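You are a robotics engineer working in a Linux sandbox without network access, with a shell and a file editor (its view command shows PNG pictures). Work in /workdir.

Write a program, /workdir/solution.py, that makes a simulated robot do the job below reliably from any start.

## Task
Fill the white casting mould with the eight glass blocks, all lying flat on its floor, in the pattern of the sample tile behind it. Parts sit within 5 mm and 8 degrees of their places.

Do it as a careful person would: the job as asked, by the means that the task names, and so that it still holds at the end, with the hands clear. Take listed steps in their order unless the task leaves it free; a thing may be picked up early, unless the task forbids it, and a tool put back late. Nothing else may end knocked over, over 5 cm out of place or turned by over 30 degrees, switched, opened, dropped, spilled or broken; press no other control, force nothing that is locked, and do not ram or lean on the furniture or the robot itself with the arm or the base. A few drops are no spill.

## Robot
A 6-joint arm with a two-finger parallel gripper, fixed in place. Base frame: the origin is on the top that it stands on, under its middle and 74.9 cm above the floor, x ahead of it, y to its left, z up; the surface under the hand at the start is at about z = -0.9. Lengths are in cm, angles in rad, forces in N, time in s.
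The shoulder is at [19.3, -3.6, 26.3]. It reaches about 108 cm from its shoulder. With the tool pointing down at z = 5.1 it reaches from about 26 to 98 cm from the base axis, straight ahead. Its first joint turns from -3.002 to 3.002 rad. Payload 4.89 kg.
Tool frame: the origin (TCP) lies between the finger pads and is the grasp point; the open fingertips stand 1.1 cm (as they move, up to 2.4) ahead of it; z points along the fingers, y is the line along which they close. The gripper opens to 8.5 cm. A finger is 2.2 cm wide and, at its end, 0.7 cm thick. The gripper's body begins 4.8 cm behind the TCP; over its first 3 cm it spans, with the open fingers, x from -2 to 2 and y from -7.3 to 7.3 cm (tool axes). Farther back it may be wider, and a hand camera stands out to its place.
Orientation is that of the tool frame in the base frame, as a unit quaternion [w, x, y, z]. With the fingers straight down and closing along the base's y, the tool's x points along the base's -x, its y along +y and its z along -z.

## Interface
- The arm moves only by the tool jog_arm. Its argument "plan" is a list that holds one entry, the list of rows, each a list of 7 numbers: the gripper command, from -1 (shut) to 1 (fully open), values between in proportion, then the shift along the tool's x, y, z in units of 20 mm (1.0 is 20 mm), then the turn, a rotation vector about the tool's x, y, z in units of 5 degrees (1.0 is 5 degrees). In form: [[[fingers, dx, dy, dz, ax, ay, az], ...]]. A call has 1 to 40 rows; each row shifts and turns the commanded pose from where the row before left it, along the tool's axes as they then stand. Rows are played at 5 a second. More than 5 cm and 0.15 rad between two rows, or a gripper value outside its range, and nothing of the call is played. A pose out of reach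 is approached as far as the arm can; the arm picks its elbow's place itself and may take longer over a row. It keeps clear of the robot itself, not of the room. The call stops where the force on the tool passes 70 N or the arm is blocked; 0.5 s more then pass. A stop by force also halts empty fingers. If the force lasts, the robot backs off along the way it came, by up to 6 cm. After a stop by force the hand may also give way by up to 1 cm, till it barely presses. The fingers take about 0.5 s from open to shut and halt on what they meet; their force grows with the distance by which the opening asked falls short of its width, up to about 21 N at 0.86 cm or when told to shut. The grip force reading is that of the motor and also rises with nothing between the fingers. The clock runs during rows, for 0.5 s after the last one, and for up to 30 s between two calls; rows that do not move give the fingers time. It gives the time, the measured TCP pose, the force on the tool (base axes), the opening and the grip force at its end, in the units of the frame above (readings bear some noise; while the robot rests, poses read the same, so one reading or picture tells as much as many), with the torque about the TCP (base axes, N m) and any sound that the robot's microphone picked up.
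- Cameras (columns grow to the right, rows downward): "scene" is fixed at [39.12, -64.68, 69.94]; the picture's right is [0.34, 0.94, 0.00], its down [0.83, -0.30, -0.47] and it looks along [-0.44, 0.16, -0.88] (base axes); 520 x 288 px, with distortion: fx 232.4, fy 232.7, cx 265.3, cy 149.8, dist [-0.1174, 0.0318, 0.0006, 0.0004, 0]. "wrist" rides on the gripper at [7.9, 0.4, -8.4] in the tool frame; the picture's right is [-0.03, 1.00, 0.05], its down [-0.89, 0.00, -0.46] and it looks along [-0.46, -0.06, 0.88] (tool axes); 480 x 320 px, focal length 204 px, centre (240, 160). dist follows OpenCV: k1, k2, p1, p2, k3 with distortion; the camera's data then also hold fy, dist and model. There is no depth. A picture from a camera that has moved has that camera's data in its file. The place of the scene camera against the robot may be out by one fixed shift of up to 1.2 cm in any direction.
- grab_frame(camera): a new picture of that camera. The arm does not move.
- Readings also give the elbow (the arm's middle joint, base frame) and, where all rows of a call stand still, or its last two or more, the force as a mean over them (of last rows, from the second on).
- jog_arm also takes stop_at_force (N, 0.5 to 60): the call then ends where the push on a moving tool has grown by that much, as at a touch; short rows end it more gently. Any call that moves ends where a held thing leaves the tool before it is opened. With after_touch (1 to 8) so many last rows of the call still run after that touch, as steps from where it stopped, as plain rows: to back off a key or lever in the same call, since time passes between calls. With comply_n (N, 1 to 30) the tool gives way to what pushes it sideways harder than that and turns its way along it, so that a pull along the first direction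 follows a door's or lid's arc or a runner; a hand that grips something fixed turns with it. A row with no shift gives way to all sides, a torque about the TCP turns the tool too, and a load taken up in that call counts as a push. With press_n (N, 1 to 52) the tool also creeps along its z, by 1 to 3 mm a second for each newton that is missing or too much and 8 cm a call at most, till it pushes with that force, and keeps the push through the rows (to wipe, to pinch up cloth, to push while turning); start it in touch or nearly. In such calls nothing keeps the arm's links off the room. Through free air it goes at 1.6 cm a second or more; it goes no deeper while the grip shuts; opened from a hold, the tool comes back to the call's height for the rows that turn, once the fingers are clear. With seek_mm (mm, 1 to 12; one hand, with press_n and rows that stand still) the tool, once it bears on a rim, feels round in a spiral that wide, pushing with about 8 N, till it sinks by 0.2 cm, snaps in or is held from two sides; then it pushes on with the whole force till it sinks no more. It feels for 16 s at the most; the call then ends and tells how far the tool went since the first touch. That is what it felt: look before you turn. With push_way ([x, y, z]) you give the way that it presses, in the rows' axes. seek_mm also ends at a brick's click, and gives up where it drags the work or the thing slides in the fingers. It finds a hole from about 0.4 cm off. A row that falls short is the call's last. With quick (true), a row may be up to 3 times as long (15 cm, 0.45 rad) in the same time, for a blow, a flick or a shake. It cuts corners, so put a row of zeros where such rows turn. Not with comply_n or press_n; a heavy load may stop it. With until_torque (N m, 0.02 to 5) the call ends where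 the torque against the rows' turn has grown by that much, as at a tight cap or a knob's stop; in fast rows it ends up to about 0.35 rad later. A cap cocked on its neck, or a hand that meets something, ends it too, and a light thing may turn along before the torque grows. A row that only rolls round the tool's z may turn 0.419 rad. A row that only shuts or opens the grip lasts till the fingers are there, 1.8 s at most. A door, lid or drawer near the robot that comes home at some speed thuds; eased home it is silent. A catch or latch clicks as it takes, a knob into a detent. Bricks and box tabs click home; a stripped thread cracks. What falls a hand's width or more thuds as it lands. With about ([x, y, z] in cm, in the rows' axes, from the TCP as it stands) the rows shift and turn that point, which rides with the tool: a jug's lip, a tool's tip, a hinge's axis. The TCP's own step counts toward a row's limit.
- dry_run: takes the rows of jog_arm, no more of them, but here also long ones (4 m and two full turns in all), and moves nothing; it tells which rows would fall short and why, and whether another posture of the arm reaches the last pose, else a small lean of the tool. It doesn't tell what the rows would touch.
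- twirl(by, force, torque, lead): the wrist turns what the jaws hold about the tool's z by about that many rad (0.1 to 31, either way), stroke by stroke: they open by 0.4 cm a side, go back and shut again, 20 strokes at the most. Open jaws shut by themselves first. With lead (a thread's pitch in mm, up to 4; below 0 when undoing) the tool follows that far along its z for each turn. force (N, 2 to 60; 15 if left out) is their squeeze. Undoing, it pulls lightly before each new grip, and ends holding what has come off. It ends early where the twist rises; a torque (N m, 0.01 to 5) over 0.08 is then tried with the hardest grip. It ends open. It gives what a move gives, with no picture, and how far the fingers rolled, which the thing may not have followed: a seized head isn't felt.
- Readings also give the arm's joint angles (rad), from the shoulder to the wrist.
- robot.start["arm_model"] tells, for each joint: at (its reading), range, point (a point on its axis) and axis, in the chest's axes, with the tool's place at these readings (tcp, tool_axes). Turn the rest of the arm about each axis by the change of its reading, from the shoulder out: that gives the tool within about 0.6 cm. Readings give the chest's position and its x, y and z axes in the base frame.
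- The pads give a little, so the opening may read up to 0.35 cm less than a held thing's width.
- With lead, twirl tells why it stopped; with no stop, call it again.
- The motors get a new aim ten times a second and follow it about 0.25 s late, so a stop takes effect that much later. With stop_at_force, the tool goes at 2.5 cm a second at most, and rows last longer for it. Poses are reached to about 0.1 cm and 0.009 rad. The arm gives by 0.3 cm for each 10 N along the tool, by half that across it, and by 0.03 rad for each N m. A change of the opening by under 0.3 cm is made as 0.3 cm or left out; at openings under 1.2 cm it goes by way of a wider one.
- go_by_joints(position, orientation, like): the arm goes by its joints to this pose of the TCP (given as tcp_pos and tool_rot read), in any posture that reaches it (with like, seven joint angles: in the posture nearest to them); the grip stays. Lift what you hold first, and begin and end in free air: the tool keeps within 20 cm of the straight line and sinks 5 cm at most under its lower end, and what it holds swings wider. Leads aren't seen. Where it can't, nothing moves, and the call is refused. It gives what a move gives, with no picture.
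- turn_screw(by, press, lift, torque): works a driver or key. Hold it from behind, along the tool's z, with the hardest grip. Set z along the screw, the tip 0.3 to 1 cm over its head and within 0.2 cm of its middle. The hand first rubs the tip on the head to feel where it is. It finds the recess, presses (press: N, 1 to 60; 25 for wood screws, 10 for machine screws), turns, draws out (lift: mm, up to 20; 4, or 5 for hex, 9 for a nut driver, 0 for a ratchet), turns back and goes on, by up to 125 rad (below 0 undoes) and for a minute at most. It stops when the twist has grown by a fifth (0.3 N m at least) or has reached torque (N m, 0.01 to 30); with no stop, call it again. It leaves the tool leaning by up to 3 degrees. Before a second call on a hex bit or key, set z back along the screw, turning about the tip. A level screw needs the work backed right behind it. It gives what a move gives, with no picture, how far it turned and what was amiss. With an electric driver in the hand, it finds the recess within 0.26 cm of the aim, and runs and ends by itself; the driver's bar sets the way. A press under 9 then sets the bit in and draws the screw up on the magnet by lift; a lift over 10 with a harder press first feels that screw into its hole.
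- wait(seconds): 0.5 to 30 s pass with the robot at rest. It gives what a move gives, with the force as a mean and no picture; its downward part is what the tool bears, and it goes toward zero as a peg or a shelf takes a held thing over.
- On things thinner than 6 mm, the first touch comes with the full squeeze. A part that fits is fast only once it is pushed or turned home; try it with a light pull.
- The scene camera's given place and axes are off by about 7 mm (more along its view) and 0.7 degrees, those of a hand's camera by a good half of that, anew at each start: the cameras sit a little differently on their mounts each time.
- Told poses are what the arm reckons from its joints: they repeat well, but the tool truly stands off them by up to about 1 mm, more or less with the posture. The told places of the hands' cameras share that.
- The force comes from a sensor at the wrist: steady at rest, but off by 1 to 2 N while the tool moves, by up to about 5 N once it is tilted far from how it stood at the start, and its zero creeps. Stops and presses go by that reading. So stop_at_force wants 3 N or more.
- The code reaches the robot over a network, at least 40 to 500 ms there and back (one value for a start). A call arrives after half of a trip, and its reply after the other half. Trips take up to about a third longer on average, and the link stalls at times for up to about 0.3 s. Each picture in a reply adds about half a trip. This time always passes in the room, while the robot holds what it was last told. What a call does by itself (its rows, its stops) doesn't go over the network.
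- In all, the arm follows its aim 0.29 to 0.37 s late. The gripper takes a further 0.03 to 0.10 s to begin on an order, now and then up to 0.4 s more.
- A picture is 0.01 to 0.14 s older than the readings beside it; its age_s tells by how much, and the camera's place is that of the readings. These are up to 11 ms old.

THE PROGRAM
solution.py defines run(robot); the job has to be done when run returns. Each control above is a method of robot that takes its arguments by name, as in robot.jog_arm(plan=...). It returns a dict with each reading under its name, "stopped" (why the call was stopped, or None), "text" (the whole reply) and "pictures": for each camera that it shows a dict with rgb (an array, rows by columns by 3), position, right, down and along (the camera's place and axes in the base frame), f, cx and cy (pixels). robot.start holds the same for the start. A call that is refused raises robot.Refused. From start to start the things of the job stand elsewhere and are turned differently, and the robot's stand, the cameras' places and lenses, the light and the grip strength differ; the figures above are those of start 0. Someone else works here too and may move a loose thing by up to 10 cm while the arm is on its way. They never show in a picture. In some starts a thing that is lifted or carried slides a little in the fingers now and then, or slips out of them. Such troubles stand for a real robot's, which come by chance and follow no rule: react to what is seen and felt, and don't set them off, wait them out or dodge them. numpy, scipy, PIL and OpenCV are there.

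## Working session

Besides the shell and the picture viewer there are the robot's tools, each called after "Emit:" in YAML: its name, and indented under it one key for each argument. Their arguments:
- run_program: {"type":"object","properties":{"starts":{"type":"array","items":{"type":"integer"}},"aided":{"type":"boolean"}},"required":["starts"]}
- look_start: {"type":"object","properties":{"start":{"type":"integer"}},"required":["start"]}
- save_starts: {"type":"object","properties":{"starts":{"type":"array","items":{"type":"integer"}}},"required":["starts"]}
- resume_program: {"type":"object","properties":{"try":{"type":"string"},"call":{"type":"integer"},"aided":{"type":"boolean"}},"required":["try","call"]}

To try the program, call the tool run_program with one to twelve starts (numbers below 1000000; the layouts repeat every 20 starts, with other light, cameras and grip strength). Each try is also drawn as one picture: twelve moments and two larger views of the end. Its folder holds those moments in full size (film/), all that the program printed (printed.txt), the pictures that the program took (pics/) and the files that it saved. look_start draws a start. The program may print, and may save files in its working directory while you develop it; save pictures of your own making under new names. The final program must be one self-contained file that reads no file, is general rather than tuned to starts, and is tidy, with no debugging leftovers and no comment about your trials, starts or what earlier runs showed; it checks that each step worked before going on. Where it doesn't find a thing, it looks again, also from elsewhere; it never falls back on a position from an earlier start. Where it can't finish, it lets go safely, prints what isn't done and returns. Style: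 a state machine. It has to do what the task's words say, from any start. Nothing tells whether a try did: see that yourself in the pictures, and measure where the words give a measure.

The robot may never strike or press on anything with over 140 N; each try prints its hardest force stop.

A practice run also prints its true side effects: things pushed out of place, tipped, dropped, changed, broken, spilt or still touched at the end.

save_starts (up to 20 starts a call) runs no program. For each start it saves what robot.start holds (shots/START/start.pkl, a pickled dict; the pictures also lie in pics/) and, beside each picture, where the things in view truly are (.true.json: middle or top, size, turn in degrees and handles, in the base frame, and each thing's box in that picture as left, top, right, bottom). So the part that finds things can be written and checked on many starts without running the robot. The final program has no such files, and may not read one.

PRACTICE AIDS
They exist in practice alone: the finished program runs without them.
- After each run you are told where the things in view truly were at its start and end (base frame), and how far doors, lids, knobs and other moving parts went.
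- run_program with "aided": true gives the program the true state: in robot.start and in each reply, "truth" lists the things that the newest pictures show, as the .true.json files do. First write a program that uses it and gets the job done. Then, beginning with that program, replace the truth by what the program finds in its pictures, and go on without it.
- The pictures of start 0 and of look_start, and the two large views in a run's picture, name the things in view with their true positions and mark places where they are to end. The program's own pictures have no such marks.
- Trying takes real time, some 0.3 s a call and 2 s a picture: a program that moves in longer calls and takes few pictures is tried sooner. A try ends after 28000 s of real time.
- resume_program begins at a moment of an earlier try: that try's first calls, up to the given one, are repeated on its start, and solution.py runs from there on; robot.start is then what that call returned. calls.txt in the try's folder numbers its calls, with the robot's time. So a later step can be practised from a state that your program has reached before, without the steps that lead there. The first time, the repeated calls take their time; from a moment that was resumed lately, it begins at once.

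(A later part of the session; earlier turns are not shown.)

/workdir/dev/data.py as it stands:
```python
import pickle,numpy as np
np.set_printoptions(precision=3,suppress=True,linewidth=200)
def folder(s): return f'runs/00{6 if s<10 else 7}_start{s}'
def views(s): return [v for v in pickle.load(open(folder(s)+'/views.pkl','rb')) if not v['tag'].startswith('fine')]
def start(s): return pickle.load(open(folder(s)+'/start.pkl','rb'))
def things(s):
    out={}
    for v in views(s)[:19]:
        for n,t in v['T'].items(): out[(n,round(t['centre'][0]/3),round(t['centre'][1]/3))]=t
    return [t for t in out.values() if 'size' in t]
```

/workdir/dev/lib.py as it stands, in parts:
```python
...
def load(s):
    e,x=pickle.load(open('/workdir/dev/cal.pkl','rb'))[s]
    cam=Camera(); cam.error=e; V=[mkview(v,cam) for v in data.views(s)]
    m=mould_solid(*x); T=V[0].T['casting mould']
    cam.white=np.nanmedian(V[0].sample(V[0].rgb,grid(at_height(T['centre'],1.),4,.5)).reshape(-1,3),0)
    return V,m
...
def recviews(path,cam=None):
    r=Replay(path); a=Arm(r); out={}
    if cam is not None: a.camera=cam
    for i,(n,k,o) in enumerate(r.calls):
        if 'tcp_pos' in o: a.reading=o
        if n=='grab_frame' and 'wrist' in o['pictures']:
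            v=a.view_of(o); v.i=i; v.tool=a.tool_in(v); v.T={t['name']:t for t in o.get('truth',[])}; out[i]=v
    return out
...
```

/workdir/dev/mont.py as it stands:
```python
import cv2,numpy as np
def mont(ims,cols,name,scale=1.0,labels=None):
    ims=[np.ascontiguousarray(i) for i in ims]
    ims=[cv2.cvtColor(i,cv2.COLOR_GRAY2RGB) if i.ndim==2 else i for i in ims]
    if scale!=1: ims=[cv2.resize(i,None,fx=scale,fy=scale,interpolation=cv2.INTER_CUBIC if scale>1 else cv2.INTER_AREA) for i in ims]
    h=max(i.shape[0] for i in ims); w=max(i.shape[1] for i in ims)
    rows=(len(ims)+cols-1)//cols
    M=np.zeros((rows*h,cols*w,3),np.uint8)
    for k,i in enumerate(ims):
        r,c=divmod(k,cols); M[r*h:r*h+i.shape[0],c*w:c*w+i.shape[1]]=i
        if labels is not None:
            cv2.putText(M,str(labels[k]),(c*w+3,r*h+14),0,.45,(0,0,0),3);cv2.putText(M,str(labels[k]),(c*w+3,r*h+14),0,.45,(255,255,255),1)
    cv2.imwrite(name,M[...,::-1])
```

```bash
cd /workdir; cat src/f_room.py src/g_arm.py src/h_plan.py; cat dev/lib.py dev/sum.py
```

```text
# ---------------------------------------------------------------- the arm's shape, and room for it
# A pose is six numbers: the TCP, the heading (where the hand's camera looks), and the lean of the
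# tool about its own x and y.

SHOULDER = np.array([6.0, 0.0, 26.3])
UPPER_ARM, FOREARM, WRIST_OFFSET, WRIST_LINK, TOOL_LENGTH = 42.5, 39.2, 13.4, 10.0, 24.2
ROLL_LIMIT = 2.96
HAND_BALLS = np.array([  # x, y, z and radius in the tool frame: fingers, links, palm, stem, camera
    *[(0, y, 0.8, 1.5) for y in (-2.8, 2.8)], *[(0, y, -2.8, 2.0) for y in (-4, 4)],
    *[(0, y, -6.6, 2.3) for y in (-4.8, -2, 2, 4.8)], *[(0, 0, z, 4.4) for z in (-10.5, -15, -19.5)],
    *[(8.3, y, -9.8, 2.8) for y in (-1, 1)], (5.0, 0, -12.5, 2.5)])
LOAD_BALLS = np.array([(x, 0, 2.0, 2.4) for x in (-1.8, 1.8)])


def axes_of(pose):
    back = -toward(pose[3])
    return np.column_stack([back, np.cross(back, UP), -UP]) @ turn([pose[4], pose[5], 0])


def pose_of(pos, axes):
    """The pose with these tool axes, its heading taken within the roll range of the wrist."""
    swing = np.cross(-UP, axes[:, 2])
    swing = unit(swing) * np.arctan2(length(swing), -axes[2, 2])
    upright = turn(-swing) @ axes
    swivel = arm_bearing(pos - TOOL_LENGTH * axes[:, 2])
    return np.r_[pos, swivel + wrap(bearing(-upright[:, 0]) - swivel), (swing @ upright)[:2]]


def pointing(pos, heading, lean=0.0):
    return pose_of(pos, axes_of([0, 0, 0, heading, 0, lean]))


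def placing(held, block):
    """The pose that brings a block, held so in the tool frame, to this place."""
    axes = block.rot @ held.rot.T
    return pose_of(block.pos - axes @ held.pos, axes)


def shifted(pose, shift):
    return np.r_[pose[:3] + shift, pose[3:]]


def arm_bearing(wrist):
    out = (wrist - SHOULDER)[:2]
    return bearing(out) - np.arcsin(min(WRIST_OFFSET / length(out), 1))


def wrist_points(pose):
    """The last three joints of the arm, from the tool inward."""
    along = axes_of(pose)[:, 2]
    wrist = pose[:3] - TOOL_LENGTH * along
    sideways = toward(arm_bearing(wrist) + np.pi / 2)
    knuckle = wrist - WRIST_LINK * unit(np.cross(along, sideways))
    return np.array([wrist, knuckle, knuckle - WRIST_OFFSET * sideways])


def overreach(pose):
    return length(wrist_points(pose)[2] - SHOULDER) - (UPPER_ARM + FOREARM - 1.2)


def roll(pose):
    return abs(arm_bearing(wrist_points(pose)[0]) - pose[3])


def in_reach(pose):
    return overreach(pose) < 0 and length((wrist_points(pose)[0] - SHOULDER)[:2]) > 29 and roll(pose) < ROLL_LIMIT


def steps_along(waypoints, stride, swing=0.14):
    """Poses along straight legs, the first one left out."""
    poses = []
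    for a, b in zip(waypoints, waypoints[1:]):
        count = int(np.ceil(max(length(b[:3] - a[:3]) / stride, length(b[3:] - a[3:]) / swing) - 1e-6))
        poses.extend(np.linspace(a, b, count + 1)[1:])
    return poses


def bare_table(view, tint, low_things):
    """Pixels that surely show the table or the low things on it: one wide, smooth area of the table's tint."""
    smooth = np.log(cv2.GaussianBlur(view.rgb, (0, 0), 1.0) + 12)
    slope = length(np.concatenate(np.gradient(smooth, axis=(0, 1)), -1))
    shade = (smooth - tint).mean(2)
    leeway = max(0.08, 0.73 * np.std(tint - np.log(view.camera.white + 12)))
    tinted = (length(smooth - tint - shade[..., None]) < leeway) & (shade > -1.0) & (shade < 0.55)
    plain = tinted & (slope < max(0.025, 3 * np.median(np.r_[0, slope[tinted]])))
    plain |= view.mask([thing.grown(0.7) for thing in low_things], 3)
    core = ndimage.binary_erosion(plain & ~view.mask(view.hand, 6), iterations=4, border_value=1)
    return ndimage.binary_dilation(largest_part(core), iterations=4)


class Room:
    """The space over the table that tall things may take up: all that the views did not see through."""

    def __init__(self, views, centre, low_things, tile):
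        self.ground = ground = grid(centre, ROOM_RADIUS, 1.0)
        shown = np.array([view.sample(np.log(cv2.blur(view.rgb, (3, 3)) + 12), ground) for view in views])
        tint = np.nanmedian(shown[:, length(ground - centre) < 25].reshape(-1, 3), 0)
        bare = [bare_table(view, tint, low_things) for view in views]
        votes = np.array([[view.sample(mask, ground + z * UP) for z in range(ROOM_HEIGHT)] for view, mask in zip(views, bare)])
        seen_through = (votes > 0.9).sum(0) >= np.maximum(2, 0.45 * np.isfinite(votes).sum(0))
        heights = ndimage.grey_closing((~np.logical_or.accumulate(seen_through)).sum(0), 3).astype(float)
        for thing in low_things:
            normals, offsets = side_lines(thing.footprint())
            heights[(ground[..., :2] @ normals.T - offsets).max(-1) < 3] = 0
        heights = ndimage.grey_opening(heights, 3)
        ahead = np.cross(UP, tile.rot[:, 0])
        along, across = (ground - tile.pos) @ ahead, (ground - tile.pos) @ tile.rot[:, 0]
        easel = (np.abs(across) < 0.72 * tile.side) & (np.abs(along) < 0.68 * tile.side)
        slope = np.minimum(tile.pos[2] + along * np.tan(tile.tilt), tile.top + 1) - centre[2]
        heights = np.where(np.hypot(along, across) < tile.side, np.minimum(heights, slope.max()), heights)
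        heights[easel] = np.maximum(slope, 0)[easel]
        self.heights = heights
        self.distance = ndimage.distance_transform_edt(np.arange(ROOM_HEIGHT + 12)[:, None, None] >= heights) - 0.5

    def free(self, points):
        """How far each point is from the nearest thing."""
        cells = np.moveaxis((points - self.ground[0, 0])[..., ::-1], -1, 0)
        return ndimage.map_coordinates(self.distance, cells, order=1, mode="nearest")

    def clearance(self, pose, loaded=False):
        hand = np.vstack([LOAD_BALLS, HAND_BALLS]) if loaded else HAND_BALLS
        wrist = wrist_points(pose)
        forearm = wrist[2] + 10 * unit(SHOULDER + 10 * UP - wrist[2])
        points = np.vstack([pose[:3] + hand[:, :3] @ axes_of(pose).T, wrist, (wrist[1:] + wrist[:-1]) / 2, forearm])
        radii = np.r_[hand[:, 3], [4.6] * 6]
        return min((self.free(points) - radii).min(), (points[:, 2] - radii)[len(hand):].min() - self.ground[0, 0, 2] - 2)


# ---------------------------------------------------------------- moving

def opening_command(opening):
    return float(np.clip(2 * opening / FULL_OPENING - 1, -1, 1))


class Slipped(Exception):
    """The load has left the fingers."""


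class Arm:
    """Moves the tool through poses, keeping track of the pose that the robot was last told."""

    def __init__(self, robot):
        self.robot = robot
        self.reading = robot.start
        self.aim = self.pose
        self.fingers = 1.0
        self.load = None        # what the fingers hold, in the tool frame
        self.camera = Camera()
        self.mounts = []
        self.room = None
        self.view_of(robot.start)

    @property
    def pose(self):
        axes = Rotation.from_quat(np.roll(self.reading["tool_rot"], -1)).as_matrix()
        return pose_of(np.array(self.reading["tcp_pos"], float), axes)

    @property
    def opening(self):
        return self.reading["grip_width"]

    @property
    def mount(self):
        """The told place and axes of the hand's camera in the tool frame, averaged over all readings."""
        mean = np.mean(self.mounts, 0)
        return mean[:, 0], Rotation.from_matrix(mean[:, 1:]).as_matrix()

    def view_of(self, reply):
        view = View(reply["pictures"]["wrist"], self.camera)
        self.mounts.append(axes_of(self.pose).T @ np.column_stack([view.told_eye - self.pose[:3], view.told_axes]))
        view.hand = [part.carried(*self.tool_in(view)) for part in finger_solids(self.opening)]
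        return view

    def tool_in(self, view):
        """The TCP and the tool's axes at the time of a view."""
        place, axes = self.mount
        rot = view.told_axes @ axes.T
        return view.told_eye - rot @ place, rot

    def look(self):
        return self.view_of(self.robot.grab_frame(camera="wrist"))

    def looking(self, eye, target):
        """The pose that puts the camera at a place, with a target in sight just short of the fingers."""
        place, axes = self.mount
        sight = target - eye
        lean = np.arccos(axes[2, 2]) - np.arccos(-unit(sight)[2]) - 0.12
        rot = axes_of([0, 0, 0, bearing(sight), 0, lean])
        return pose_of(eye - rot @ place, rot)

    def rows(self, poses):
        rows = []
        for a, b in zip([self.aim, *poses], poses):
            back = axes_of(a).T
            rows.append(np.r_[self.fingers, back @ (b - a)[:3] / 2, np.degrees(turn_vector(back @ axes_of(b))) / 5].tolist())
        return rows

    def play(self, poses, **options):
        """Go through the poses, one to a row. False if the arm was stopped or fell short."""
        for first in range(0, len(poses), MAX_ROWS):
            chunk = poses[first:first + MAX_ROWS]
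            self.reading = self.robot.jog_arm(plan=[self.rows(chunk)], **options)
            miss = self.pose - chunk[-1]
            arrived = not self.reading["stopped"] and length(miss[:3]) < 0.8 and length(miss[3:]) < 0.06
            self.aim = chunk[-1] + 0.25 * miss if arrived else self.pose
            if self.load is not None and self.opening < 0.8:
                raise Slipped
            if not arrived:
                return False
        return True

    def move(self, *waypoints, stride=3.0):
        return self.play(steps_along([self.aim, *waypoints], stride) + [waypoints[-1]])

    def feel(self, goal, force=5.0, stride=0.2):
        """Move slowly, and stop at a touch. True if the way was free."""
        return self.play(steps_along([self.aim, goal], stride, 0.03) + [goal], stop_at_force=force)

    def grip(self, opening):
        self.fingers = opening_command(opening)
        self.play([self.aim] * 3)

    def passable(self, waypoints):
        poses = steps_along([self.aim, *waypoints], 12.0, 0.5)[:MAX_ROWS - 1] + [waypoints[-1]]
        return "every row is in reach" in self.robot.dry_run(plan=[self.rows(poses)])["text"]

    def clearance(self, waypoints):
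        if self.room is None:
            return np.inf
        poses = [waypoints[0], *steps_along(waypoints, 2.0, 0.2)]
        return min(self.room.clearance(pose, loaded=self.load is not None) for pose in poses)

    def strain(self, pose):
        """How near a pose is to things and to the end of the wrist's roll; infinite if it won't do."""
        poses = [pose, shifted(pose, 5 * UP)]
        if not all(map(in_reach, poses)) or roll(pose) > ROLL_LIMIT - 0.12:
            return np.inf
        clearance = self.clearance(poses)
        return 4 * max(MARGIN - clearance, 0) + 0.2 * roll(pose) if clearance > -1 else np.inf

    def routes(self, goal, floor):
        """Ways to a pose that keep the TCP over a height: low and direct ones first."""
        start, ways = self.aim, []
        lowest = max(min(start[2], goal[2]), floor)
        sideways = toward(bearing(goal - start) + np.pi / 2)
        for rise, detour, turned in product((0, 4, 9, 15, 24), (0, 7, -7, 14, -14, 22, -22), (0.5, 0.0, 1.0, None)):
            ends = [np.r_[pose[:2], max(pose[2], min(lowest + rise, CRUISE + 2)), pose[3:]] for pose in (start, goal)]
            ends = [shifted(pose, -max(overreach(pose), 0) * 1.3 * toward(bearing(pose[:3] - SHOULDER))) for pose in ends]
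            middle = (ends[0] + ends[1])[:3] / 2 + detour * sideways
            bends = [np.r_[middle, start[3:] + share * (goal - start)[3:]] for share in ((0, 1) if turned is None else (turned,))]
            ways.append((2 * rise + abs(detour) + 3 * (turned != 0.5), [ends[0], *bends, ends[1], goal]))
        return [way for _, way in sorted(ways, key=lambda way: way[0])]

    def route(self, goal, floor):
        """The best way that is in reach and clear of the room's things, or None."""
        if not in_reach(goal):
            return None
        wanted = min(MARGIN, self.clearance([self.aim]), self.clearance([goal])) - 0.3
        tight, tries = [], 0
        for way in self.routes(goal, floor):
            clearance = self.clearance([self.aim, *way])
            if clearance < wanted:
                tight.append((clearance, way))
            elif self.passable(way):
                return way
            elif (tries := tries + 1) >= 8:
                return None
        tight = sorted(tight, key=lambda way: -way[0])[:4]
        return next((way for clearance, way in tight if clearance > wanted - MARGIN and self.passable(way)), None)

    def travel(self, goal, floor):
        way = self.route(goal, floor)
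        return way is not None and self.move(*way)


# ---------------------------------------------------------------- grips and slots

@dataclass
class Grip:
    pose: np.ndarray
    width: float
    opening: float
    exact: bool     # square to the block and shallow, so that the block can go into the mould
    cost: float


def pad_points(inner, outer):
    """Points that fill the space which the fingers sweep between two openings, in the tool frame."""
    tip = fingertip(inner)
    return np.array([(x, sign * y, tip - back) for back, thick in ((0, 0.7), (0.5, 0.7), (1.1, 1.4), (2.2, 1.4), (3.5, 1.4))
                     for x in np.linspace(-1.1, 1.1, 7) for y in np.linspace(inner / 2 + 0.1, outer / 2 + thick, 5)
                     for sign in (1, -1)])


def mould_parts(mould):
    """The mould's floor and four walls."""
    outer, inner, rim = mould.side / 2, MOULD_INSIDE * mould.side / 2, mould.height / 2
    floor = box([-outer, -outer, -rim], [outer, outer, rim - MOULD_DEPTH * mould.side])
    walls = [box([inner, -outer, -rim], [outer, outer, rim]).carried(np.zeros(3), turn(n * np.pi / 2 * UP)) for n in range(4)]
    return [part.carried(mould.pos, mould.rot) for part in [floor, *walls]]


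def pinches(block):
    """Middle, direction and width, in the block's frame, of a pinch by its sides, its faces and its ends."""
    normals, offsets = side_lines(block.outline)
    xs = np.sort(block.outline[:, 0])
    middle_y = (block.outline[:, 1].min() + block.outline[:, 1].max()) / 2
    lowest, highest = xs[1] + 1.15 + 0.45 * (xs[1] - xs[0] > 0.3), xs[2] - 1.15 - 0.45 * (xs[3] - xs[2] > 0.3)
    x = np.clip(0, lowest, highest) if lowest < highest else (lowest + highest) / 2
    left, right = normals[:, 0].argmin(), normals[:, 0].argmax()
    along = unit(normals[right] - normals[left])
    reach = [(offsets[i] + 1.1 * abs(normals[i] @ (along[::-1] * [1, -1]))) / abs(normals[i] @ along) for i in (left, right)]
    return {"sides": (np.array([x, middle_y, 0]), np.array([0.0, 1.0, 0.0]), block.side),
            "faces": (np.zeros(3), UP, block.height),
            "ends": (at_height(along * (reach[1] - reach[0]) / 2, 0), at_height(along, 0), sum(reach))}


def best_lean(held):
    """The lean of the tool that brings a held block nearest to the right way up, and the tilt that is left."""
    up = held.rot[:, 2]
    lean = np.array([-np.arcsin(np.clip(up[1], -0.35, 0.35)), np.arctan2(up[0], -up[2])])
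    lean[1] = np.clip(lean[1] if lean[1] > -2.6 else np.pi, LEANS.min(), LEANS.max())
    return lean, held.carried(np.zeros(3), axes_of([0, 0, 0, 0, *lean])).tilt


def hand_is_clear(pose, obstacles):
    balls = HAND_BALLS[HAND_BALLS[:, 2] < -5]
    return (room_round((pose[:3] + balls[:, :3] @ axes_of(pose).T)[:, None], obstacles) > balls[:, 3] + 0.3).all()


def grips(block, depth, obstacles):
    """The grips on a block that leave the hand clear of the obstacles; depth is that of an exact one, if any."""
    found = []
    normals, offsets = block.planes()
    for (kind, (middle, closing, width)), sign, lean in product(pinches(block).items(), (1, -1), LEANS):
        middle, closing = block.pos + block.rot @ middle, sign * block.rot @ closing
        if abs(closing[2]) > 0.6:
            continue
        down = unit(closing * closing[2] - UP)
        axes = np.column_stack([np.cross(closing, down), closing, down]) @ turn([0, lean, 0])
        rate = -normals @ axes[:, 2]
        surface = ((offsets - normals @ middle)[rate > 1e-6] / rate[rate > 1e-6]).min()
        exact = kind == "sides" and lean == 0 and depth is not None
        for bite, spare in product((depth,) if exact else (1.7, 1.4, 1.1, 0.9, 0.7, 0.5), (1.8, 1.2, 0.7)):
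            pos = middle + (bite - surface - fingertip(width)) * axes[:, 2]
            if width + spare <= FULL_OPENING and room_round(pos + pad_points(width, width + spare) @ axes.T, obstacles) > 0.12:
                cost = (1.8 - spare + 4 * np.arccos(np.clip(-axes[2, 2], -1, 1)) + 3 * (kind == "ends")
                        + (0 if exact else 3 * (1.7 - bite)) + 12 * max(best_lean(block.relative(pos, axes))[1] - 0.2, 0))
                found.append(Grip(pose_of(pos, axes), width, width + spare, exact, cost))
                break
    return [grip for grip in found if hand_is_clear(grip.pose, obstacles)]


def walls_touched(home, mould):
    """Which wall the block borders along the mould's x and y: -1, 1 or 0 for none."""
    outline = home.footprint()
    return (outline.max(0) > 0.38 * mould.side).astype(int) - (outline.min(0) < -0.38 * mould.side)


def filling_order(homes, mould):
    """Blocks that have a wall beside one finger go first, while there is still room for the other.

    Of these, the corner blocks come last: they slide in like wedges.
    """
    def rank(colour):
        walls = walls_touched(homes[colour], mould)
        return abs(walls @ homes[colour].rot[:2, 1]) < 0.5, np.abs(walls).sum(), -homes[colour].pos[1].round()
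    return sorted(homes, key=rank)


def way_in(home, neighbours, mould):
    """Where to lower a block with the most room round it, and where to slide it to, in the mould's frame."""
    outline = home.footprint()
    inner = MOULD_INSIDE * mould.side / 2
    walls = walls_touched(home, mould)
    snug = walls * (inner + WALL_PUSH - np.abs(outline).max(0))
    shifts = grid(np.zeros(3), 0.8, 0.025).reshape(-1, 3)[:, :2]
    room = inner - np.abs(outline + shifts[:, None]).max((1, 2))
    for neighbour in neighbours:
        normals, offsets = side_lines(hull((neighbour.footprint()[:, None] - outline).reshape(-1, 2)))
        room = np.minimum(room, (shifts @ normals.T - offsets).max(1))
    best = (np.minimum(room, 0.3) - 0.03 * length(shifts - snug)).argmax()
    return home.moved(at_height(shifts[best], 0)), home.moved(at_height(snug, 0))

import glob,sys,time
sys.path.insert(0,'/workdir/dev')
import data
from mont import mont
for f in sorted(glob.glob('/workdir/src/*.py')): exec(compile(open(f).read(),f,'exec'))
np.set_printoptions(precision=2,suppress=True,linewidth=200)
def mkview(v,cam):
    w=View(v['pic'],cam,[s.carried(v['p'],v['R']) for s in finger_solids(v['w'])]); w.tag=v['tag']; w.T=v['T']; w.p=v['p']; return w
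def draw(view,solids,scale=2,col=(0,255,0),img=None,crop=None):
    im=cv2.resize(view.rgb.astype(np.uint8),None,fx=scale,fy=scale,interpolation=cv2.INTER_CUBIC) if img is None else img
    for s in solids:
        P=(view.project(s.corners())+.5)*scale-.5
        for a,b in s.edges_seen(view.eye)[0]:
            cv2.line(im,tuple(int(x) for x in np.round(P[a]*16)),tuple(int(x) for x in np.round(P[b]*16)),col,1,cv2.LINE_AA,4)
    if crop:
        c=(view.project(solids[0].pos)*scale); im=cv2.getRectSubPix(im,(crop,crop),(float(round(c[0])),float(round(c[1]))))
    return im
import pickle
def load(s):
    e,x=pickle.load(open('/workdir/dev/cal.pkl','rb'))[s]
    cam=Camera(); cam.error=e; V=[mkview(v,cam) for v in data.views(s)]
    m=mould_solid(*x); T=V[0].T['casting mould']
    cam.white=np.nanmedian(V[0].sample(V[0].rgb,grid(at_height(T['centre'],1.),4,.5)).reshape(-1,3),0)
    return V,m
TRUEPAT={c:np.array(p)/12-.5 for c,p in dict(blue=[(0,0),(3,0),(4.8,3.8),(0,3.8)],teal=[(3,0),(8.6,0),(7.4,3.8),(4.8,3.8)],green=[(8.6,0),(12,0),(12,3.8),(7.4,3.8)],orange=[(0,3.8),(7,3.8),(4.6,8.2),(0,8.2)],yellow=[(7,3.8),(12,3.8),(12,8.2),(4.6,8.2)],purple=[(0,8.2),(4.4,8.2),(2.8,12),(0,12)],red=[(4.4,8.2),(7.6,8.2),(9.2,12),(2.8,12)],black=[(7.6,8.2),(12,8.2),(12,12),(9.2,12)]).items()}
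def bboxc(b): return b.pos+b.rot[:,:2]@((b.outline.min(0)+b.outline.max(0))/2)
class End(Exception): pass
class Replay:
    Refused=KeyError
    def __init__(s,path,upto=None):
        s.start,s.calls=pickle.load(open(glob.glob(f'/workdir/runs/{path}/rec.pkl')[0],'rb')); s.i=0; s.upto=upto or len(s.calls)
    def __getattr__(s,n):
        def f(**k):
            if s.i>=s.upto: raise End()
            m,_,o=s.calls[s.i]
            if m!=n: print('diverged at',s.i,m,n); raise End()
            s.i+=1; return o
        return f
QUIET=[True]
def _fmt(a):
    if isinstance(a, (float, np.floating)): return '%.2f' % a
    if isinstance(a, (list, tuple)): return '(' + ' '.join(_fmt(x) for x in a) + ')'
    return str(a)
def LOG(*a):
    if not QUIET[0]: print(' '.join(_fmt(x) for x in a))
def replay(path,upto=None):
    j=Job(Replay(path,upto))
    try: j.run()
    except End: pass
    return j
def recviews(path,cam=None):
    r=Replay(path); a=Arm(r); out={}
    if cam is not None: a.camera=cam
    for i,(n,k,o) in enumerate(r.calls):
        if 'tcp_pos' in o: a.reading=o
        if n=='grab_frame' and 'wrist' in o['pictures']:
            v=a.view_of(o); v.i=i; v.tool=a.tool_in(v); v.T={t['name']:t for t in o.get('truth',[])}; out[i]=v
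    return out
def hmap(h,sc=4): return np.ascontiguousarray(cv2.applyColorMap(cv2.resize((np.sqrt(h/28)*235).astype(np.uint8),None,fx=sc,fy=sc,interpolation=cv2.INTER_NEAREST),cv2.COLORMAP_TURBO)[...,::-1])
def truthmap(s,c,im,sc=4):
    for t in data.things(s%20):
        col=(255,255,255)
        o=(SQUARE*t['size'][:2])@turn(np.radians(t['yaw'])*UP)[:2,:2].T
        if abs(t['size'][0]-t['size'][1])<.3 and 'mould' not in t['name']: o=np.array([toward(a)[:2] for a in np.linspace(0,6.28,20)])*t['size'][0]/2
        P=((o+t['centre'][:2]-c[:2]+ROOM_RADIUS+.5)*sc).astype(np.int32)
        cv2.polylines(im,[P],True,col,1)
        cv2.putText(im,t['name'][:3] if 'block' in t['name'] else '%d'%t['size'][2],tuple(int(x) for x in P.mean(0)-[8,-4]),0,.35,col,1)
    return im

def PATTERN_ERROR(p): return np.array([12*length(p[c][:,None]-TRUEPAT[c]).min(1).max() for c in COLOURS])
def scenes(old=True):
    for name,d in pickle.load(open('/workdir/dev/ov.pkl','rb')).items():
        for v in d['over']+d['tile']: v.rgb=v.rgb.astype(np.float32)
        yield name,d
        for v in d['over']+d['tile']: v.rgb=None
    for s in range(20*old):
        V,m=load(s); yield f'old{s}',dict(over=V[0:17:2],tile=[v for v in V if v.tag.startswith('sample')],mould=m,things=data.things(s))
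def truetile(D):
    m=D['mould']; k=m.side/15.2; B=[t for t in D['things'] if 'sample' in t['name']][0]; y=np.radians(B['yaw'])
    return Solid(SQUARE*12*k,0.,at_height(B['centre'],m.bottom+11.6*k)-.8*toward(y+np.pi/2),turn(y*UP)@turn([.96,0,0]))
import sys,glob,pickle,re,collections
import numpy as np
np.set_printoptions(precision=2,suppress=True,linewidth=200)
P=dict(blue=(2.4,1.9),teal=(5.8,1.9),green=(9.7,1.9),orange=(3.5,6),yellow=(8.3,6),purple=(2.2,10.1),red=(6,10.1),black=(9.8,10.1))
for d in sorted(sum((glob.glob(f'/workdir/runs/{a}*') for a in sys.argv[1:]),[]),key=lambda d:(d.split('_start')[0],int(re.findall(r'start(\d+)',d)[0]))):
    try: L=open(d+'/log.txt').read().split('\n')
    except OSError: print(d,'no log'); continue
    st=collections.Counter(l.split()[1] for l in L if l[:1].isdigit())
    seat=[[float(x) for x in l.split()[-2:]] for l in L if l.startswith('  seat')]
    pat=[max(map(float,re.findall(r'[\d.]+',l))) for l in L if l.startswith('  pattern')]
    base=dict(find_mould=1,survey=1,read_sample=1,take_stock=1,measure_mould=1,approach=8,grasp=8,carry=8,insert=8,inspect=8,withdraw=1)
    s=d.split('/')[-1]+' '+' '.join(f'{k}:{v}' for k,v in st.items() if k!='choose' and v!=base.get(k))+f' pat{pat} doubts {sum(l.startswith("  doubt") for l in L)}'
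    if seat: s+=' seat top≤%.2f score≥%.2f'%(max(x[0] for x in seat),min(x[1] for x in seat))
    start,calls=pickle.load(open(d+'/rec.pkl','rb')); T={}
    for n,k,o in calls:
        for t in o.get('truth',[]) if n=='grab_frame' else []: T[t['name']]=t
    if T:
        m=T['casting mould']; k=m['size'][0]/15.2; b=[T[c+' glass block'] for c in P]
        y=m['yaw']+90*round((b[6]['yaw']-m['yaw'])/90); a=np.radians(y); R=np.array([[np.cos(a),-np.sin(a)],[np.sin(a),np.cos(a)]])
        e=[np.linalg.norm((np.array(t['centre'][:2])-m['centre'][:2])@R-(np.array(P[c])-6)*k) for c,t in zip(P,b)]
        s+=' | err %.2f yaw %d tilt %d dz %.1f'%(max(e),max(abs((t['yaw']-y+180)%360-180) for t in b),max(t['tilt'] for t in b),np.ptp([t['centre'][2] for t in b]))
    print(s)
```

```bash
cd /workdir; ls runs; python dev/sum.py 011 012; grep -n -E "seat|doubt" runs/012_start0/log.txt | head -60
```

```text
002_start0
004_start0
005_start20
006_start0
006_start1
006_start2
006_start3
006_start4
006_start5
006_start6
006_start7
006_start8
006_start9
007_start10
007_start11
007_start12
007_start13
007_start14
007_start15
007_start16
007_start17
007_start18
007_start19
008_start0
008_start19
008_start7
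009_start1
009_start4
010_start1
010_start4
011_start1
011_start4
012_start0
012_start2
012_start3
012_start5
012_start6
012_start7
012_start8
012_start9
011_start1 read_sample:2 approach:14 grasp:14 set_aside:6 lost:2 search:4 pat[0.12] doubts 3 seat top≤0.49 score≥1.65 | err 0.25 yaw 1 tilt 0 dz 0.0
011_start4 read_sample:2 approach:11 grasp:10 set_aside:2 pat[0.1] doubts 0 seat top≤0.18 score≥1.61 | err 0.30 yaw 1 tilt 0 dz 0.0
012_start0 read_sample:3 approach:42 grasp:30 carry:17 insert:17 inspect:37 set_aside:12 search:14 nudge:8 pat[0.22] doubts 22 seat top≤0.77 score≥1.52 | err 0.19 yaw 1 tilt 0 dz 0.0
012_start2 read_sample:3 approach:27 grasp:15 carry:11 insert:10 inspect:24 set_aside:4 nudge:6 search:14 pat[0.28] doubts 21 seat top≤0.66 score≥1.47 | err 0.34 yaw 2 tilt 0 dz 0.0
012_start3 read_sample:2 measure_mould:2 approach:11 grasp:11 set_aside:3 pat[0.11] doubts 0 seat top≤0.28 score≥1.69 | err 0.32 yaw 0 tilt 0 dz 0.0
012_start5 read_sample:2 approach:171 grasp:98 set_aside:97 lost:4 search:77 carry:1 insert:1 inspect:2 nudge:1 pat[0.16] doubts 1 seat top≤0.45 score≥1.78 | err 35.15 yaw 180 tilt 0 dz 1.4
012_start6 read_sample:3 approach:158 grasp:112 inspect:149 set_aside:9 nudge:22 search:143 lost:1 pat[0.27] doubts 56 seat top≤0.87 score≥1.23 | err 10.08 yaw 6 tilt 180 dz 1.4
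012_start7 read_sample:2 measure_mould:2 approach:168 grasp:124 carry:48 insert:9 inspect:47 set_aside:72 search:90 lost:7 nudge:7 pat[0.39] doubts 19 seat top≤0.68 score≥0.70 | err 32.40 yaw 82 tilt 0 dz 1.3
012_start8 read_sample:2 approach:86 grasp:26 carry:9 inspect:81 set_aside:5 lost:1 search:73 nudge:13 pat[0.06] doubts 35 seat top≤0.57 score≥1.35 | err 0.44 yaw 0 tilt 0 dz 0.0
012_start9 read_sample:2 approach:21 grasp:17 carry:11 insert:9 inspect:16 search:8 set_aside:5 lost:3 nudge:3 pat[0.05] doubts 10 seat top≤0.85 score≥1.32 | err 0.29 yaw 1 tilt 0 dz 0.0
39:  seat red [-0.    0.25  0.  ] -0.65 -0.08 1.61
55:  seat red [0.01 0.23 0.  ] -1.29 0.08 1.62
64:  seat red [0.   0.25 0.  ] -0.80 -0.05 1.63
65:  seat teal [-0.01 -0.18  0.  ] -0.41 0.12 1.72
81:  seat red [0.   0.24 0.  ] -0.42 -0.14 1.58
82:  seat teal [-0.01 -0.17  0.  ] -0.48 0.12 1.71
83:  seat purple [-0.12  0.13  0.  ] 0.03 -0.18 1.63
108:  seat red [0.02 0.22 0.  ] -0.19 -0.12 1.76
109:  seat teal [-0.01 -0.17  0.  ] -0.69 0.16 1.71
110:  seat purple [-0.11  0.14  0.  ] -0.31 -0.02 1.65
111:  seat black [0.04 0.17 0.  ] -0.39 0.07 1.60
136:  seat red [0.02 0.23 0.  ] -0.54 -0.11 1.72
137:  seat teal [-0.   -0.17  0.  ] -0.04 0.18 1.72
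138:  seat purple [-0.12  0.12  0.  ] 0.49 -0.15 1.57
139:  seat black [0.05 0.16 0.  ] -1.00 0.08 1.58
140:  seat green [ 0.11 -0.14  0.  ] -0.15 -0.07 1.70
165:  seat red [ 0.02  0.22 -0.  ] -0.36 -0.08 1.77
166:  seat teal [ 0.03 -0.18 -0.  ] 0.65 0.06 1.77
167:  seat purple [-0.11  0.15 -0.  ] 0.28 -0.07 1.70
168:  seat black [ 0.03  0.15 -0.  ] -0.77 0.07 1.63
169:  seat green [ 0.1  -0.13 -0.  ] 0.52 -0.03 1.65
170:  seat blue [-0.13 -0.24 -0.  ] -0.84 0.25 1.75
202:  seat red [0.01 0.19 0.  ] 0.20 -0.04 1.80
203:  seat teal [ 0.03 -0.17  0.  ] 0.45 0.18 1.84
204:  seat purple [-0.08  0.07  0.  ] 0.97 0.02 1.73
205:  seat black [0.04 0.16 0.  ] -1.23 0.12 1.61
206:  seat green [ 0.13 -0.14  0.  ] -0.37 -0.03 1.65
207:  seat blue [-0.12 -0.18  0.  ] -1.00 0.61 1.80
208:  doubt blue 1.62 (0.90 8.00)
209:  seat orange [-0.1   0.13  0.  ] -1.88 0.38 1.57
210:  doubt orange 1.74 (0.72 9.60)
219:  seat red [ 0.02  0.2  -0.  ] -0.08 -0.03 1.79
220:  seat teal [ 0.02 -0.16 -0.  ] 0.23 0.18 1.89
221:  seat purple [-0.11  0.02 -0.  ] 0.98 0.14 1.71
222:  seat black [ 0.04  0.17 -0.  ] -0.92 0.10 1.61
223:  seat green [ 0.1  -0.12 -0.  ] -0.65 -0.08 1.71
224:  seat blue [-0.11 -0.15 -0.  ] -1.10 0.69 1.81
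225:  doubt blue 1.73 (0.91 9.85)
234:  seat red [ 0.01  0.21 -0.  ] -0.12 -0.11 1.77
235:  seat teal [ 0.02 -0.16 -0.  ] 0.33 0.14 1.90
236:  seat purple [-0.1   0.01 -0.  ] 0.47 0.13 1.81
237:  seat black [ 0.03  0.17 -0.  ] -0.59 0.03 1.56
238:  seat green [ 0.09 -0.12 -0.  ] -0.43 -0.09 1.70
239:  seat blue [-0.11 -0.16 -0.  ] -0.97 0.63 1.82
240:  doubt blue 1.74 (0.79 9.93)
249:  seat red [0.04 0.29 0.  ] -0.20 -0.05 1.57
250:  seat teal [ 0.03 -0.16  0.  ] 0.19 -0.03 1.79
251:  seat purple [-0.08  0.01  0.  ] -0.18 0.11 1.84
252:  seat black [0.02 0.18 0.  ] -0.26 0.02 1.53
253:  seat green [ 0.1 -0.2  0. ] 0.82 -0.03 1.66
254:  seat blue [-0.08 -0.12  0.  ] -0.72 0.48 1.77
255:  doubt blue 1.78 (0.40 4.38)
266:  seat red [0.03 0.26 0.  ] -0.78 0.23 1.74
267:  seat teal [ 0.   -0.18  0.  ] -0.11 0.25 1.74
268:  seat purple [-0.15  0.13  0.  ] 0.88 0.14 1.75
269:  seat black [0.05 0.19 0.  ] 0.25 0.43 1.64
270:  doubt black 1.65 (0.33 5.92)
271:  seat green [ 0.14 -0.18  0.  ] -0.18 0.05 1.66
272:  seat blue [-0.13 -0.25  0.  ] -1.42 0.24 1.78
288:  seat red [0.04 0.21 0.  ] -0.82 -0.08 1.74
```

```bash
cd /workdir; grep -v -E "^  (seat|grip|held|width)" runs/012_start7/log.txt | sed -n 1,130p | cut -c1-170
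```

```text
0.00 find_mould None   #0
5.10 survey None   #4
  survey 9 (21.65 -58.35 1.47 2.02 14.17) 1.00 [-0.23  0.25  0.08 -0.   -0.01  0.  ]
26.80 read_sample None   #29
  tile 3 0.88 ([ 52.06 -57.02  10.19] -68.39 49.47 1.03)
38.30 read_sample None   #38
  tile 3 0.85 ([ 51.62 -57.27  10.83] -73.19 45.90 1.03)
  pattern [0.12 0.34 0.38 0.39 0.37 0.33 0.1  0.11]
43.90 take_stock None   #47
  block red 1.88 ([ 29.73 -74.67   0.8 ] -21.81 0.00)
  block orange 1.70 ([ 21.57 -78.05   0.8 ] 88.60 0.00)
  block yellow 1.79 ([ 31.74 -44.4    0.8 ] -71.01 0.00)
  block green 1.51 ([  9.56 -49.37   0.8 ] -34.82 0.00)
  block teal 1.66 ([ 42.07 -73.77   0.8 ] 114.54 0.00)
  block blue 1.68 ([ 21.52 -43.31   0.8 ] -23.51 0.00)
  block purple 1.92 ([ 14.98 -69.37   0.8 ] 61.77 0.00)
  block black 1.91 ([ 39.68 -45.08   0.8 ] 137.23 0.00)
43.90 measure_mould None   #47
  mould [ 0.03  0.01 -0.  ] 0.04 1.00
  STOP stopped in row 21: the force on the tool changed by as much  (0.40 -0.90 1.30)
  close 0.25 (21.70 -58.36 -1.67 2.27 14.01) 0.32 [-0.12  0.05  0.14 -0.01 -0.01  0.  ]
84.70 measure_mould None   #67
  mould [ 7.12 -2.28  0.  ] 2.15 1.00
  STOP stopped in row 32: the force on the tool changed by as much  (0.50 0.10 1.30)
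  close -0.69 (28.80 -60.64 -1.64 1.33 14.17) 1.00 [-0.21 -0.04  0.76  0.   -0.01  0.01]
118.70 choose None   #87
118.70 approach red   #87
  block red 1.82 ([ 29.77 -74.76   0.11] -25.66 0.00)
122.00 grasp red   #91
128.20 carry red   #95
  slide [ 0.03  0.05 -0.06] [ 0.    1.38 -0.  ] 0.97
  mould [-0.05 -0.01 -0.  ] -0.01 1.00
132.10 insert red   #98
  in [ 0.   -0.36  0.  ] 0.06 True [-0.06 -0.03 -0.04 -0.   -0.    0.  ] (0.50 -0.50 0.30)
  slid [-0.07  0.01 -0.04 -0.   -0.    0.  ] (-0.20 -0.20 0.90)
142.70 inspect red   #103
  mould [ 0.03 -0.    0.  ] 0.02 1.00
149.00 choose red   #112
149.00 approach teal   #112
  block teal 1.70 ([ 42.04 -73.8    0.11] 111.92 0.00)
152.20 grasp teal   #116
158.70 set_aside teal   #120
  aside 0.90 [ 31.35 -76.48   2.47  -0.39   0.     0.  ] 0.00
  STOP stopped in row 18: the force on the tool changed by as much  (0.50 -0.60 1.00)
171.40 choose teal   #125
171.40 approach teal   #125
  block teal 1.62 ([ 31.52 -76.53   0.11] 158.74 0.00)
177.80 grasp teal   #129
187.60 search teal   #134
  block teal 1.63 ([ 31.53 -76.74   0.11] 158.43 0.00)
194.10 choose teal   #143
194.10 approach teal   #143
  block teal 1.61 ([ 31.49 -76.81   0.11] 160.13 0.00)
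198.50 grasp teal   #147
205.40 carry teal   #151
  slide [ 0.07  0.03 -0.17] [-0.  -0.9 -0. ] 0.85
  mould [ 0.02 -0.   -0.  ] -0.04 1.00
210.30 insert teal   #154
  in [0.   0.36 0.  ] 0.06 True [-0.02 -0.05  0.08  0.   -0.    0.  ] (-0.10 -0.80 2.40)
  slid [ 0.04 -0.04  0.11  0.   -0.    0.  ] (2.90 -1.90 0.50)
221.10 inspect teal   #159
  mould [-0.03  0.   -0.  ] 0.05 1.00
227.00 choose teal   #168
227.00 approach purple   #168
  block purple 1.97 ([ 15.   -69.37   0.11] 59.34 0.00)
233.20 grasp purple   #172
239.70 carry purple   #176
  slide [-0.14 -0.01  0.22] [-0.   -1.88  0.  ] 0.98
  mould [-0.02 -0.01  0.  ] 0.07 1.00
245.70 insert purple   #179
  in [ 0.36 -0.91  0.  ] 0.06 True [ 0.02  0.02  0.02 -0.   -0.    0.  ] (0.80 -0.80 -0.70)
  slid [-0.09 -0.03 -0.01 -0.    0.   -0.  ] (-2.00 -2.00 0.30)
256.90 inspect purple   #184
  mould [0.09 0.15 0.  ] 0.50 1.00
263.30 choose purple   #193
263.30 approach black   #193
  block black 1.84 ([ 39.65 -45.14   0.11] 137.64 0.00)
269.90 grasp black   #197
276.50 carry black   #201
  slide [-0.   -0.04  0.06] [-0.  -4.3  0. ] 0.99
  mould [ 0.03  0.03 -0.  ] -0.02 1.00
282.20 insert black   #204
  in [-0.33 -0.93  0.  ] 0.06 True [-0.    0.07  0.01 -0.    0.   -0.  ] (1.20 -0.80 -0.60)
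  slid [-0.08  0.05  0.01  0.    0.01 -0.  ] (-2.40 0.20 0.80)
293.50 inspect black   #209
  mould [-0.01 -0.03  0.  ] 0.05 1.00
  doubt teal 1.57 (0.38 20.95)
299.90 choose black   #218
299.90 approach green   #218
  block green 1.49 ([  9.83 -49.24   0.11] -123.59 0.00)
305.70 choose green   #222
305.70 approach green   #222
  block green 1.48 ([  9.76 -49.16   0.11] -33.86 0.00)
310.80 choose green   #226
310.80 approach green   #226
  block green 1.51 ([  9.84 -49.26   0.11] -123.60 0.00)
315.60 choose green   #230
315.60 approach green   #230
  block green 1.45 ([  9.77 -49.2    0.11] -33.58 0.00)
320.60 choose green   #234
320.60 approach green   #234
  block green 1.57 ([  9.77 -49.14   0.11] -34.70 0.00)
325.40 grasp green   #238
331.90 set_aside green   #242
  aside 0.37 [ 13.62 -54.73   1.77  -1.41   0.     0.17] 0.00
  STOP stopped in row 18: the force on the tool changed by as much  (0.50 -0.50 0.90)
343.70 choose green   #247
343.70 approach green   #247
  block green 1.51 ([ 13.83 -54.41   0.11] -82.45 0.00)
345.70 grasp green   #251
355.50 search green   #256
  block green 1.57 ([ 13.83 -54.71  -0.31] -84.35 7.59)
362.10 choose green   #265
362.10 approach green   #265
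366.90 grasp green   #269
373.30 set_aside green   #273
  aside 0.10 [ 13.63 -60.71   2.39  -1.48  -0.     0.11] 0.00
384.30 choose green   #278
384.30 approach green   #278
  block green 1.44 ([ 13.99 -59.97   0.11] -85.17 0.00)
386.20 choose green   #282
386.20 approach green   #282
  block green 1.48 ([ 14.01 -59.95   0.11] -84.27 0.00)
389.00 grasp green   #286
398.60 search green   #291
  block green 1.67 ([ 14.1  -60.35  -0.39] -86.58 13.63)
405.10 choose green   #300
405.10 approach green   #300
410.30 grasp green   #304
417.20 set_aside green   #308
```

```bash
cd /workdir; cat > dev/moves.py <<'E'
import sys,glob,pickle,re
import numpy as np
for d in sorted(sum((glob.glob(f'/workdir/runs/{a}*') for a in sys.argv[1:]),[])):
    start,calls=pickle.load(open(d+'/rec.pkl','rb')); T={t['name']:t for t in start.get('truth',[])}
    L=[(int(l.split('#')[-1]),l) for l in open(d+'/log.txt') if l[:1].isdigit()]
    for i,(n,k,o) in enumerate(calls):
        for t in o.get('truth',[]) if n=='grab_frame' else []:
            p=T.get(t['name']); T[t['name']]=t
            if p and 'mould' in t['name'] and np.linalg.norm(np.subtract(p['centre'],t['centre']))>.25:
                print(d[-11:],i,np.round(np.subtract(t['centre'],p['centre']),1),t['yaw']-p['yaw'],[' '.join(l.split()[1:3]) for j,l in L if j<=i][-3:])
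E
python dev/moves.py 011 012
```

```text
/012_start2 453 [1.  0.3 0. ] -1.0 ['approach teal', 'grasp teal', 'search teal']
/012_start3 57 [-1.5  5.   0. ] 0.0 ['read_sample None', 'take_stock None', 'measure_mould None']
/012_start6 692 [-0.6  0.   0. ] -1.0 ['approach red', 'grasp red', 'search red']
/012_start6 843 [-1.  -0.1  0. ] 1.0 ['approach red', 'grasp red', 'search red']
/012_start6 917 [-0.2 -0.9  0. ] 3.0 ['approach blue', 'grasp blue', 'search blue']
/012_start6 994 [-0.2 -1.2  0. ] 3.0 ['approach blue', 'grasp blue', 'search blue']
/012_start6 2317 [-0.4  0.1  0. ] -2.0 ['approach red', 'grasp red', 'search red']
/012_start6 2394 [-0.8 -0.1  0. ] 0.0 ['approach red', 'grasp red', 'search red']
/012_start6 2498 [-0.6  6.6  0. ] 18.0 ['set_aside red', 'lost red', 'search red']
/012_start6 2611 [-1.   1.2  0. ] 0.0 ['approach yellow', 'grasp yellow', 'search yellow']
/012_start6 2904 [0.7 0.2 0. ] 1.0 ['approach green', 'grasp green', 'search green']
/012_start6 3087 [ 0.9 -1.5  0. ] 2.0 ['approach orange', 'grasp orange', 'search orange']
/012_start7 57 [ 7.1 -2.3  0. ] 2.0 ['read_sample None', 'take_stock None', 'measure_mould None']
/012_start8 670 [ 0.4 -0.7  0. ] -1.0 ['approach purple', 'grasp purple', 'search purple']
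/012_start8 1096 [ 0.4 -2.3  0. ] -5.0 ['approach red', 'grasp red', 'search red']
/012_start8 1418 [-0.8 -0.1  0. ] -1.0 ['approach red', 'grasp red', 'search red']
```

```bash
cd /workdir; grep -v -E "^  (seat|held)" runs/012_start9/log.txt | sed -n 18,75p | cut -c1-170
```

```text
46.50 measure_mould None   #47
  mould [ 0.05 -0.04 -0.  ] 0.01 1.00
  STOP stopped in row 25: the force on the tool changed by as much  (0.10 -0.50 0.40)
  close 0.08 (34.13 -58.58 -1.70 2.47 16.22) 1.00 [-0.11  0.44  0.1  -0.    0.   -0.  ]
86.80 choose None   #67
86.80 approach red   #67
  grip ([ 41.7  -73.18   3.5   -1.16   0.     0.  ] 3.93 5.73 True 0.11)
  block red 1.87 ([ 41.92 -73.1    1.09] -65.79 0.00)
91.50 grasp red   #71
  width 3.97 3.93 [ 0.05  0.04  0.12  0.   -0.   -0.  ]
97.80 carry red   #75
  slide [-0.02 -0.01  0.06] [0.   0.64 0.  ] 0.94
  mould [ 0.01 -0.   -0.  ] 0.10 1.00
101.20 insert red   #78
  in [ 0.   -0.35  0.  ] 0.06 True [-0.05 -0.03  0.06 -0.    0.   -0.  ] (-0.30 -0.30 -0.30)
  slid [-0.03  0.05  0.08 -0.    0.   -0.  ] (-0.20 -0.10 -0.80)
111.90 inspect red   #83
  mould [-0.01 -0.    0.  ] -0.08 1.00
118.10 choose red   #92
118.10 approach teal   #92
118.10 search teal   #92
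  block teal 1.77 ([ 54.72 -71.14   1.09] -116.66 0.00)
125.60 choose teal   #101
125.60 approach teal   #101
  grip ([ 54.22 -70.91   2.6   -0.52  -0.    -0.35] 5.31 7.11 False 24.36)
  block teal 1.68 ([ 54.72 -71.09   1.09] -117.60 0.00)
128.80 grasp teal   #105
  width 5.63 5.31 [0.03 0.   0.02 0.   0.   0.  ]
135.00 set_aside teal   #109
  aside 0.61 [ 15.97 -64.03   2.59  -1.34   0.    -0.35] 0.00
  STOP stopped in row 18: the force on the tool changed by as much  (0.00 0.00 1.60)
147.40 choose teal   #114
147.40 approach teal   #114
  grip ([ 16.05 -64.84   3.5   -2.85   0.     0.  ] 3.94 5.74 True 0.31)
  block teal 1.70 ([ 16.2  -64.53   1.09] -162.61 0.00)
151.20 grasp teal   #118
  width 3.97 3.94 [-0.   -0.02  0.04 -0.    0.   -0.  ]
157.20 carry teal   #122
  slide [-0.06 -0.03  0.54] [-0.   -2.08  0.  ] 0.79
  mould [-0.02  0.02  0.  ] -0.07 1.00
161.20 insert teal   #125
  in [0.   0.35 0.  ] 0.06 True [-0.    0.04  0.    0.   -0.   -0.  ] (-0.10 -0.20 0.10)
  slid [ 0.07 -0.01  0.01  0.   -0.   -0.  ] (0.30 -0.50 -0.10)
171.20 inspect teal   #130
  mould [ 0.03 -0.01  0.  ] 0.05 1.00
177.00 choose teal   #139
177.00 approach purple   #139
  grip ([ 33.08 -77.92   3.5   -2.11   0.     0.  ] 3.95 5.75 True 0.24)
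  block purple 1.78 ([ 32.62 -78.42   1.09] -120.92 0.00)
180.60 grasp purple   #143
  width 3.97 3.95 [-0.09 -0.01  0.07  0.    0.01 -0.  ]
186.80 carry purple   #147
  STOP stopped in row 6: the held thing left the tool; the commande (0.10 -1.00 0.90)
189.10 lost purple   #149
190.20 search purple   #150
  mould [-0.  0. -0.] -0.04 1.00
  block purple 1.70 ([ 33.53 -71.55   1.09] -13.95 0.00)
196.40 inspect purple   #159
```

```bash
cd /workdir; cat dev/t_room.py; cat dev/mkcache.py; cat > dev/t.py <<'E'
from lib import *
V=recviews('012_start9')
ims=[V[i].rgb.astype(np.uint8) for i in V if 92<=i<=106]
mont(ims[:4],2,'v/a.png',1)
T=V[[i for i in V if i>92][0]].T
for n,t in T.items(): print(n,t['centre'],t['size'],t['yaw'])
E
python dev/t.py
```

```text
from lib import *
import lib
res={};ims=[];lab=[]
for name,D in scenes():
    m=D['mould']; c=at_height(m.pos,m.bottom); G=grid(c,ROOM_RADIUS,1.); H=block_homes(TRUEPAT,m); k=m.side/15.2
    low=[m]+[replace(H[t['name'].split()[0]],pos=np.array(t['centre']),rot=turn(np.radians(t['yaw'])*UP)).laid_on(m.bottom) for t in D['things'] if 'glass block' in t['name']]
    B=[t for t in D['things'] if 'sample' in t['name']][0]; y=np.radians(B['yaw'])
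    tile=Solid(SQUARE*12*k,0.,at_height(B['centre'],m.bottom+11.7*k)-.8*toward(y+np.pi/2),turn(y*UP)@turn([.96,0,0]))
    for p in eval(sys.argv[1]):
        pass
        h=Room(D['over'],c,low,tile).heights; r=res.setdefault(p,[[],[]])
        free=length(G-c)<33
        for t in D['things']:
            d=length(G[...,:2]-t['centre'][:2])
            if 'glass block' not in t['name'] and 'mould' not in t['name']: free&=d>max(t['size'][:2])*.7+3
            if t['size'][2]>8 and length(np.array(t['centre'])-c)<50 and t is not B:
                f=(h[d<min(t['size'][:2])/2-.7]>.8*t['size'][2]).mean()
                if f<.85: r[0].append((name,t['name'][:7],round(float(f),2)))
        r[1].append((h[free]>6).mean())
    im=hmap(h,2)
    for t in D['things']:
        if t['size'][2]>8: cv2.circle(im,tuple(int(x) for x in (t['centre'][:2]-c[:2]+60.5)*2),int(min(t['size'][:2])),(255,255,255))
    ims.append(im); lab.append(name)
for p,r in res.items(): print(p,round(np.mean(r[1]),3),round(np.max(r[1]),3),r[0])
mont(ims,6,'v/a.png',1,lab)
# cache of overview + tile views of whole runs
from lib import *
import re,os
out=pickle.load(open('dev/ov.pkl','rb')) if os.path.exists('dev/ov.pkl') else {}
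for d in sum((glob.glob(f'runs/{a}*') for a in sys.argv[1:]),[]):
    name=d.split('/')[1]; L=open(d+'/log.txt').read()
    m=re.findall(r'take_stock None   #(\d+)',L)
    if name in out or not m: continue
    n=int(m[0]); k=int(re.findall(r'_sample None   #(\d+)',L)[0])
    j=replay(name,k); V=recviews(name,j.arm.camera); T={}
    for v in V.values():
        if v.i<n:
            for nm,t in v.T.items(): T[(nm,round(t['centre'][0]/3),round(t['centre'][1]/3))]=t
    tv=[V[i] for i in V if k<=i<n]
    for v in j.overviews+tv: v.rgb=v.rgb.astype(np.uint8)
    out[name]=dict(over=j.overviews,tile=tv,mould=j.mould,things=[t for t in T.values() if 'size' in t])
pickle.dump(out,open('dev/ov.pkl','wb')); print(len(out))
casting mould [34.1, -58.6, 1.2] [16.2, 16.2, 2.6] -97.0
blue glass block [37.3, -31.1, 1.1] [5.0, 3.9, 2.3] -38.0
teal glass block [55.0, -71.1, 1.1] [5.8, 3.9, 2.3] -116.0
green glass block [22.1, -50.5, 1.1] [4.8, 3.9, 2.3] -70.0
orange glass block [42.3, -82.1, 1.1] [7.3, 4.6, 2.3] -11.0
yellow glass block [35.0, -42.4, 1.1] [7.8, 4.6, 2.3] -28.0
purple glass block [32.5, -78.9, 1.1] [4.6, 3.9, 2.3] -121.0
red glass block [38.6, -59.1, 2.6] [6.7, 3.9, 2.3] -97.0
black glass block [47.9, -38.6, 1.1] [4.6, 3.9, 2.3] -127.0
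sample board [54.9, -54.0, 9.1] [17.1, 13.9, 18.3] -99.0
masking tape [66.9, -93.6, 1.2] [11.2, 11.2, 2.5] 58.0
powder stock jar [20.0, -91.5, 5.7] [7.7, 7.7, 11.6] -134.0
```

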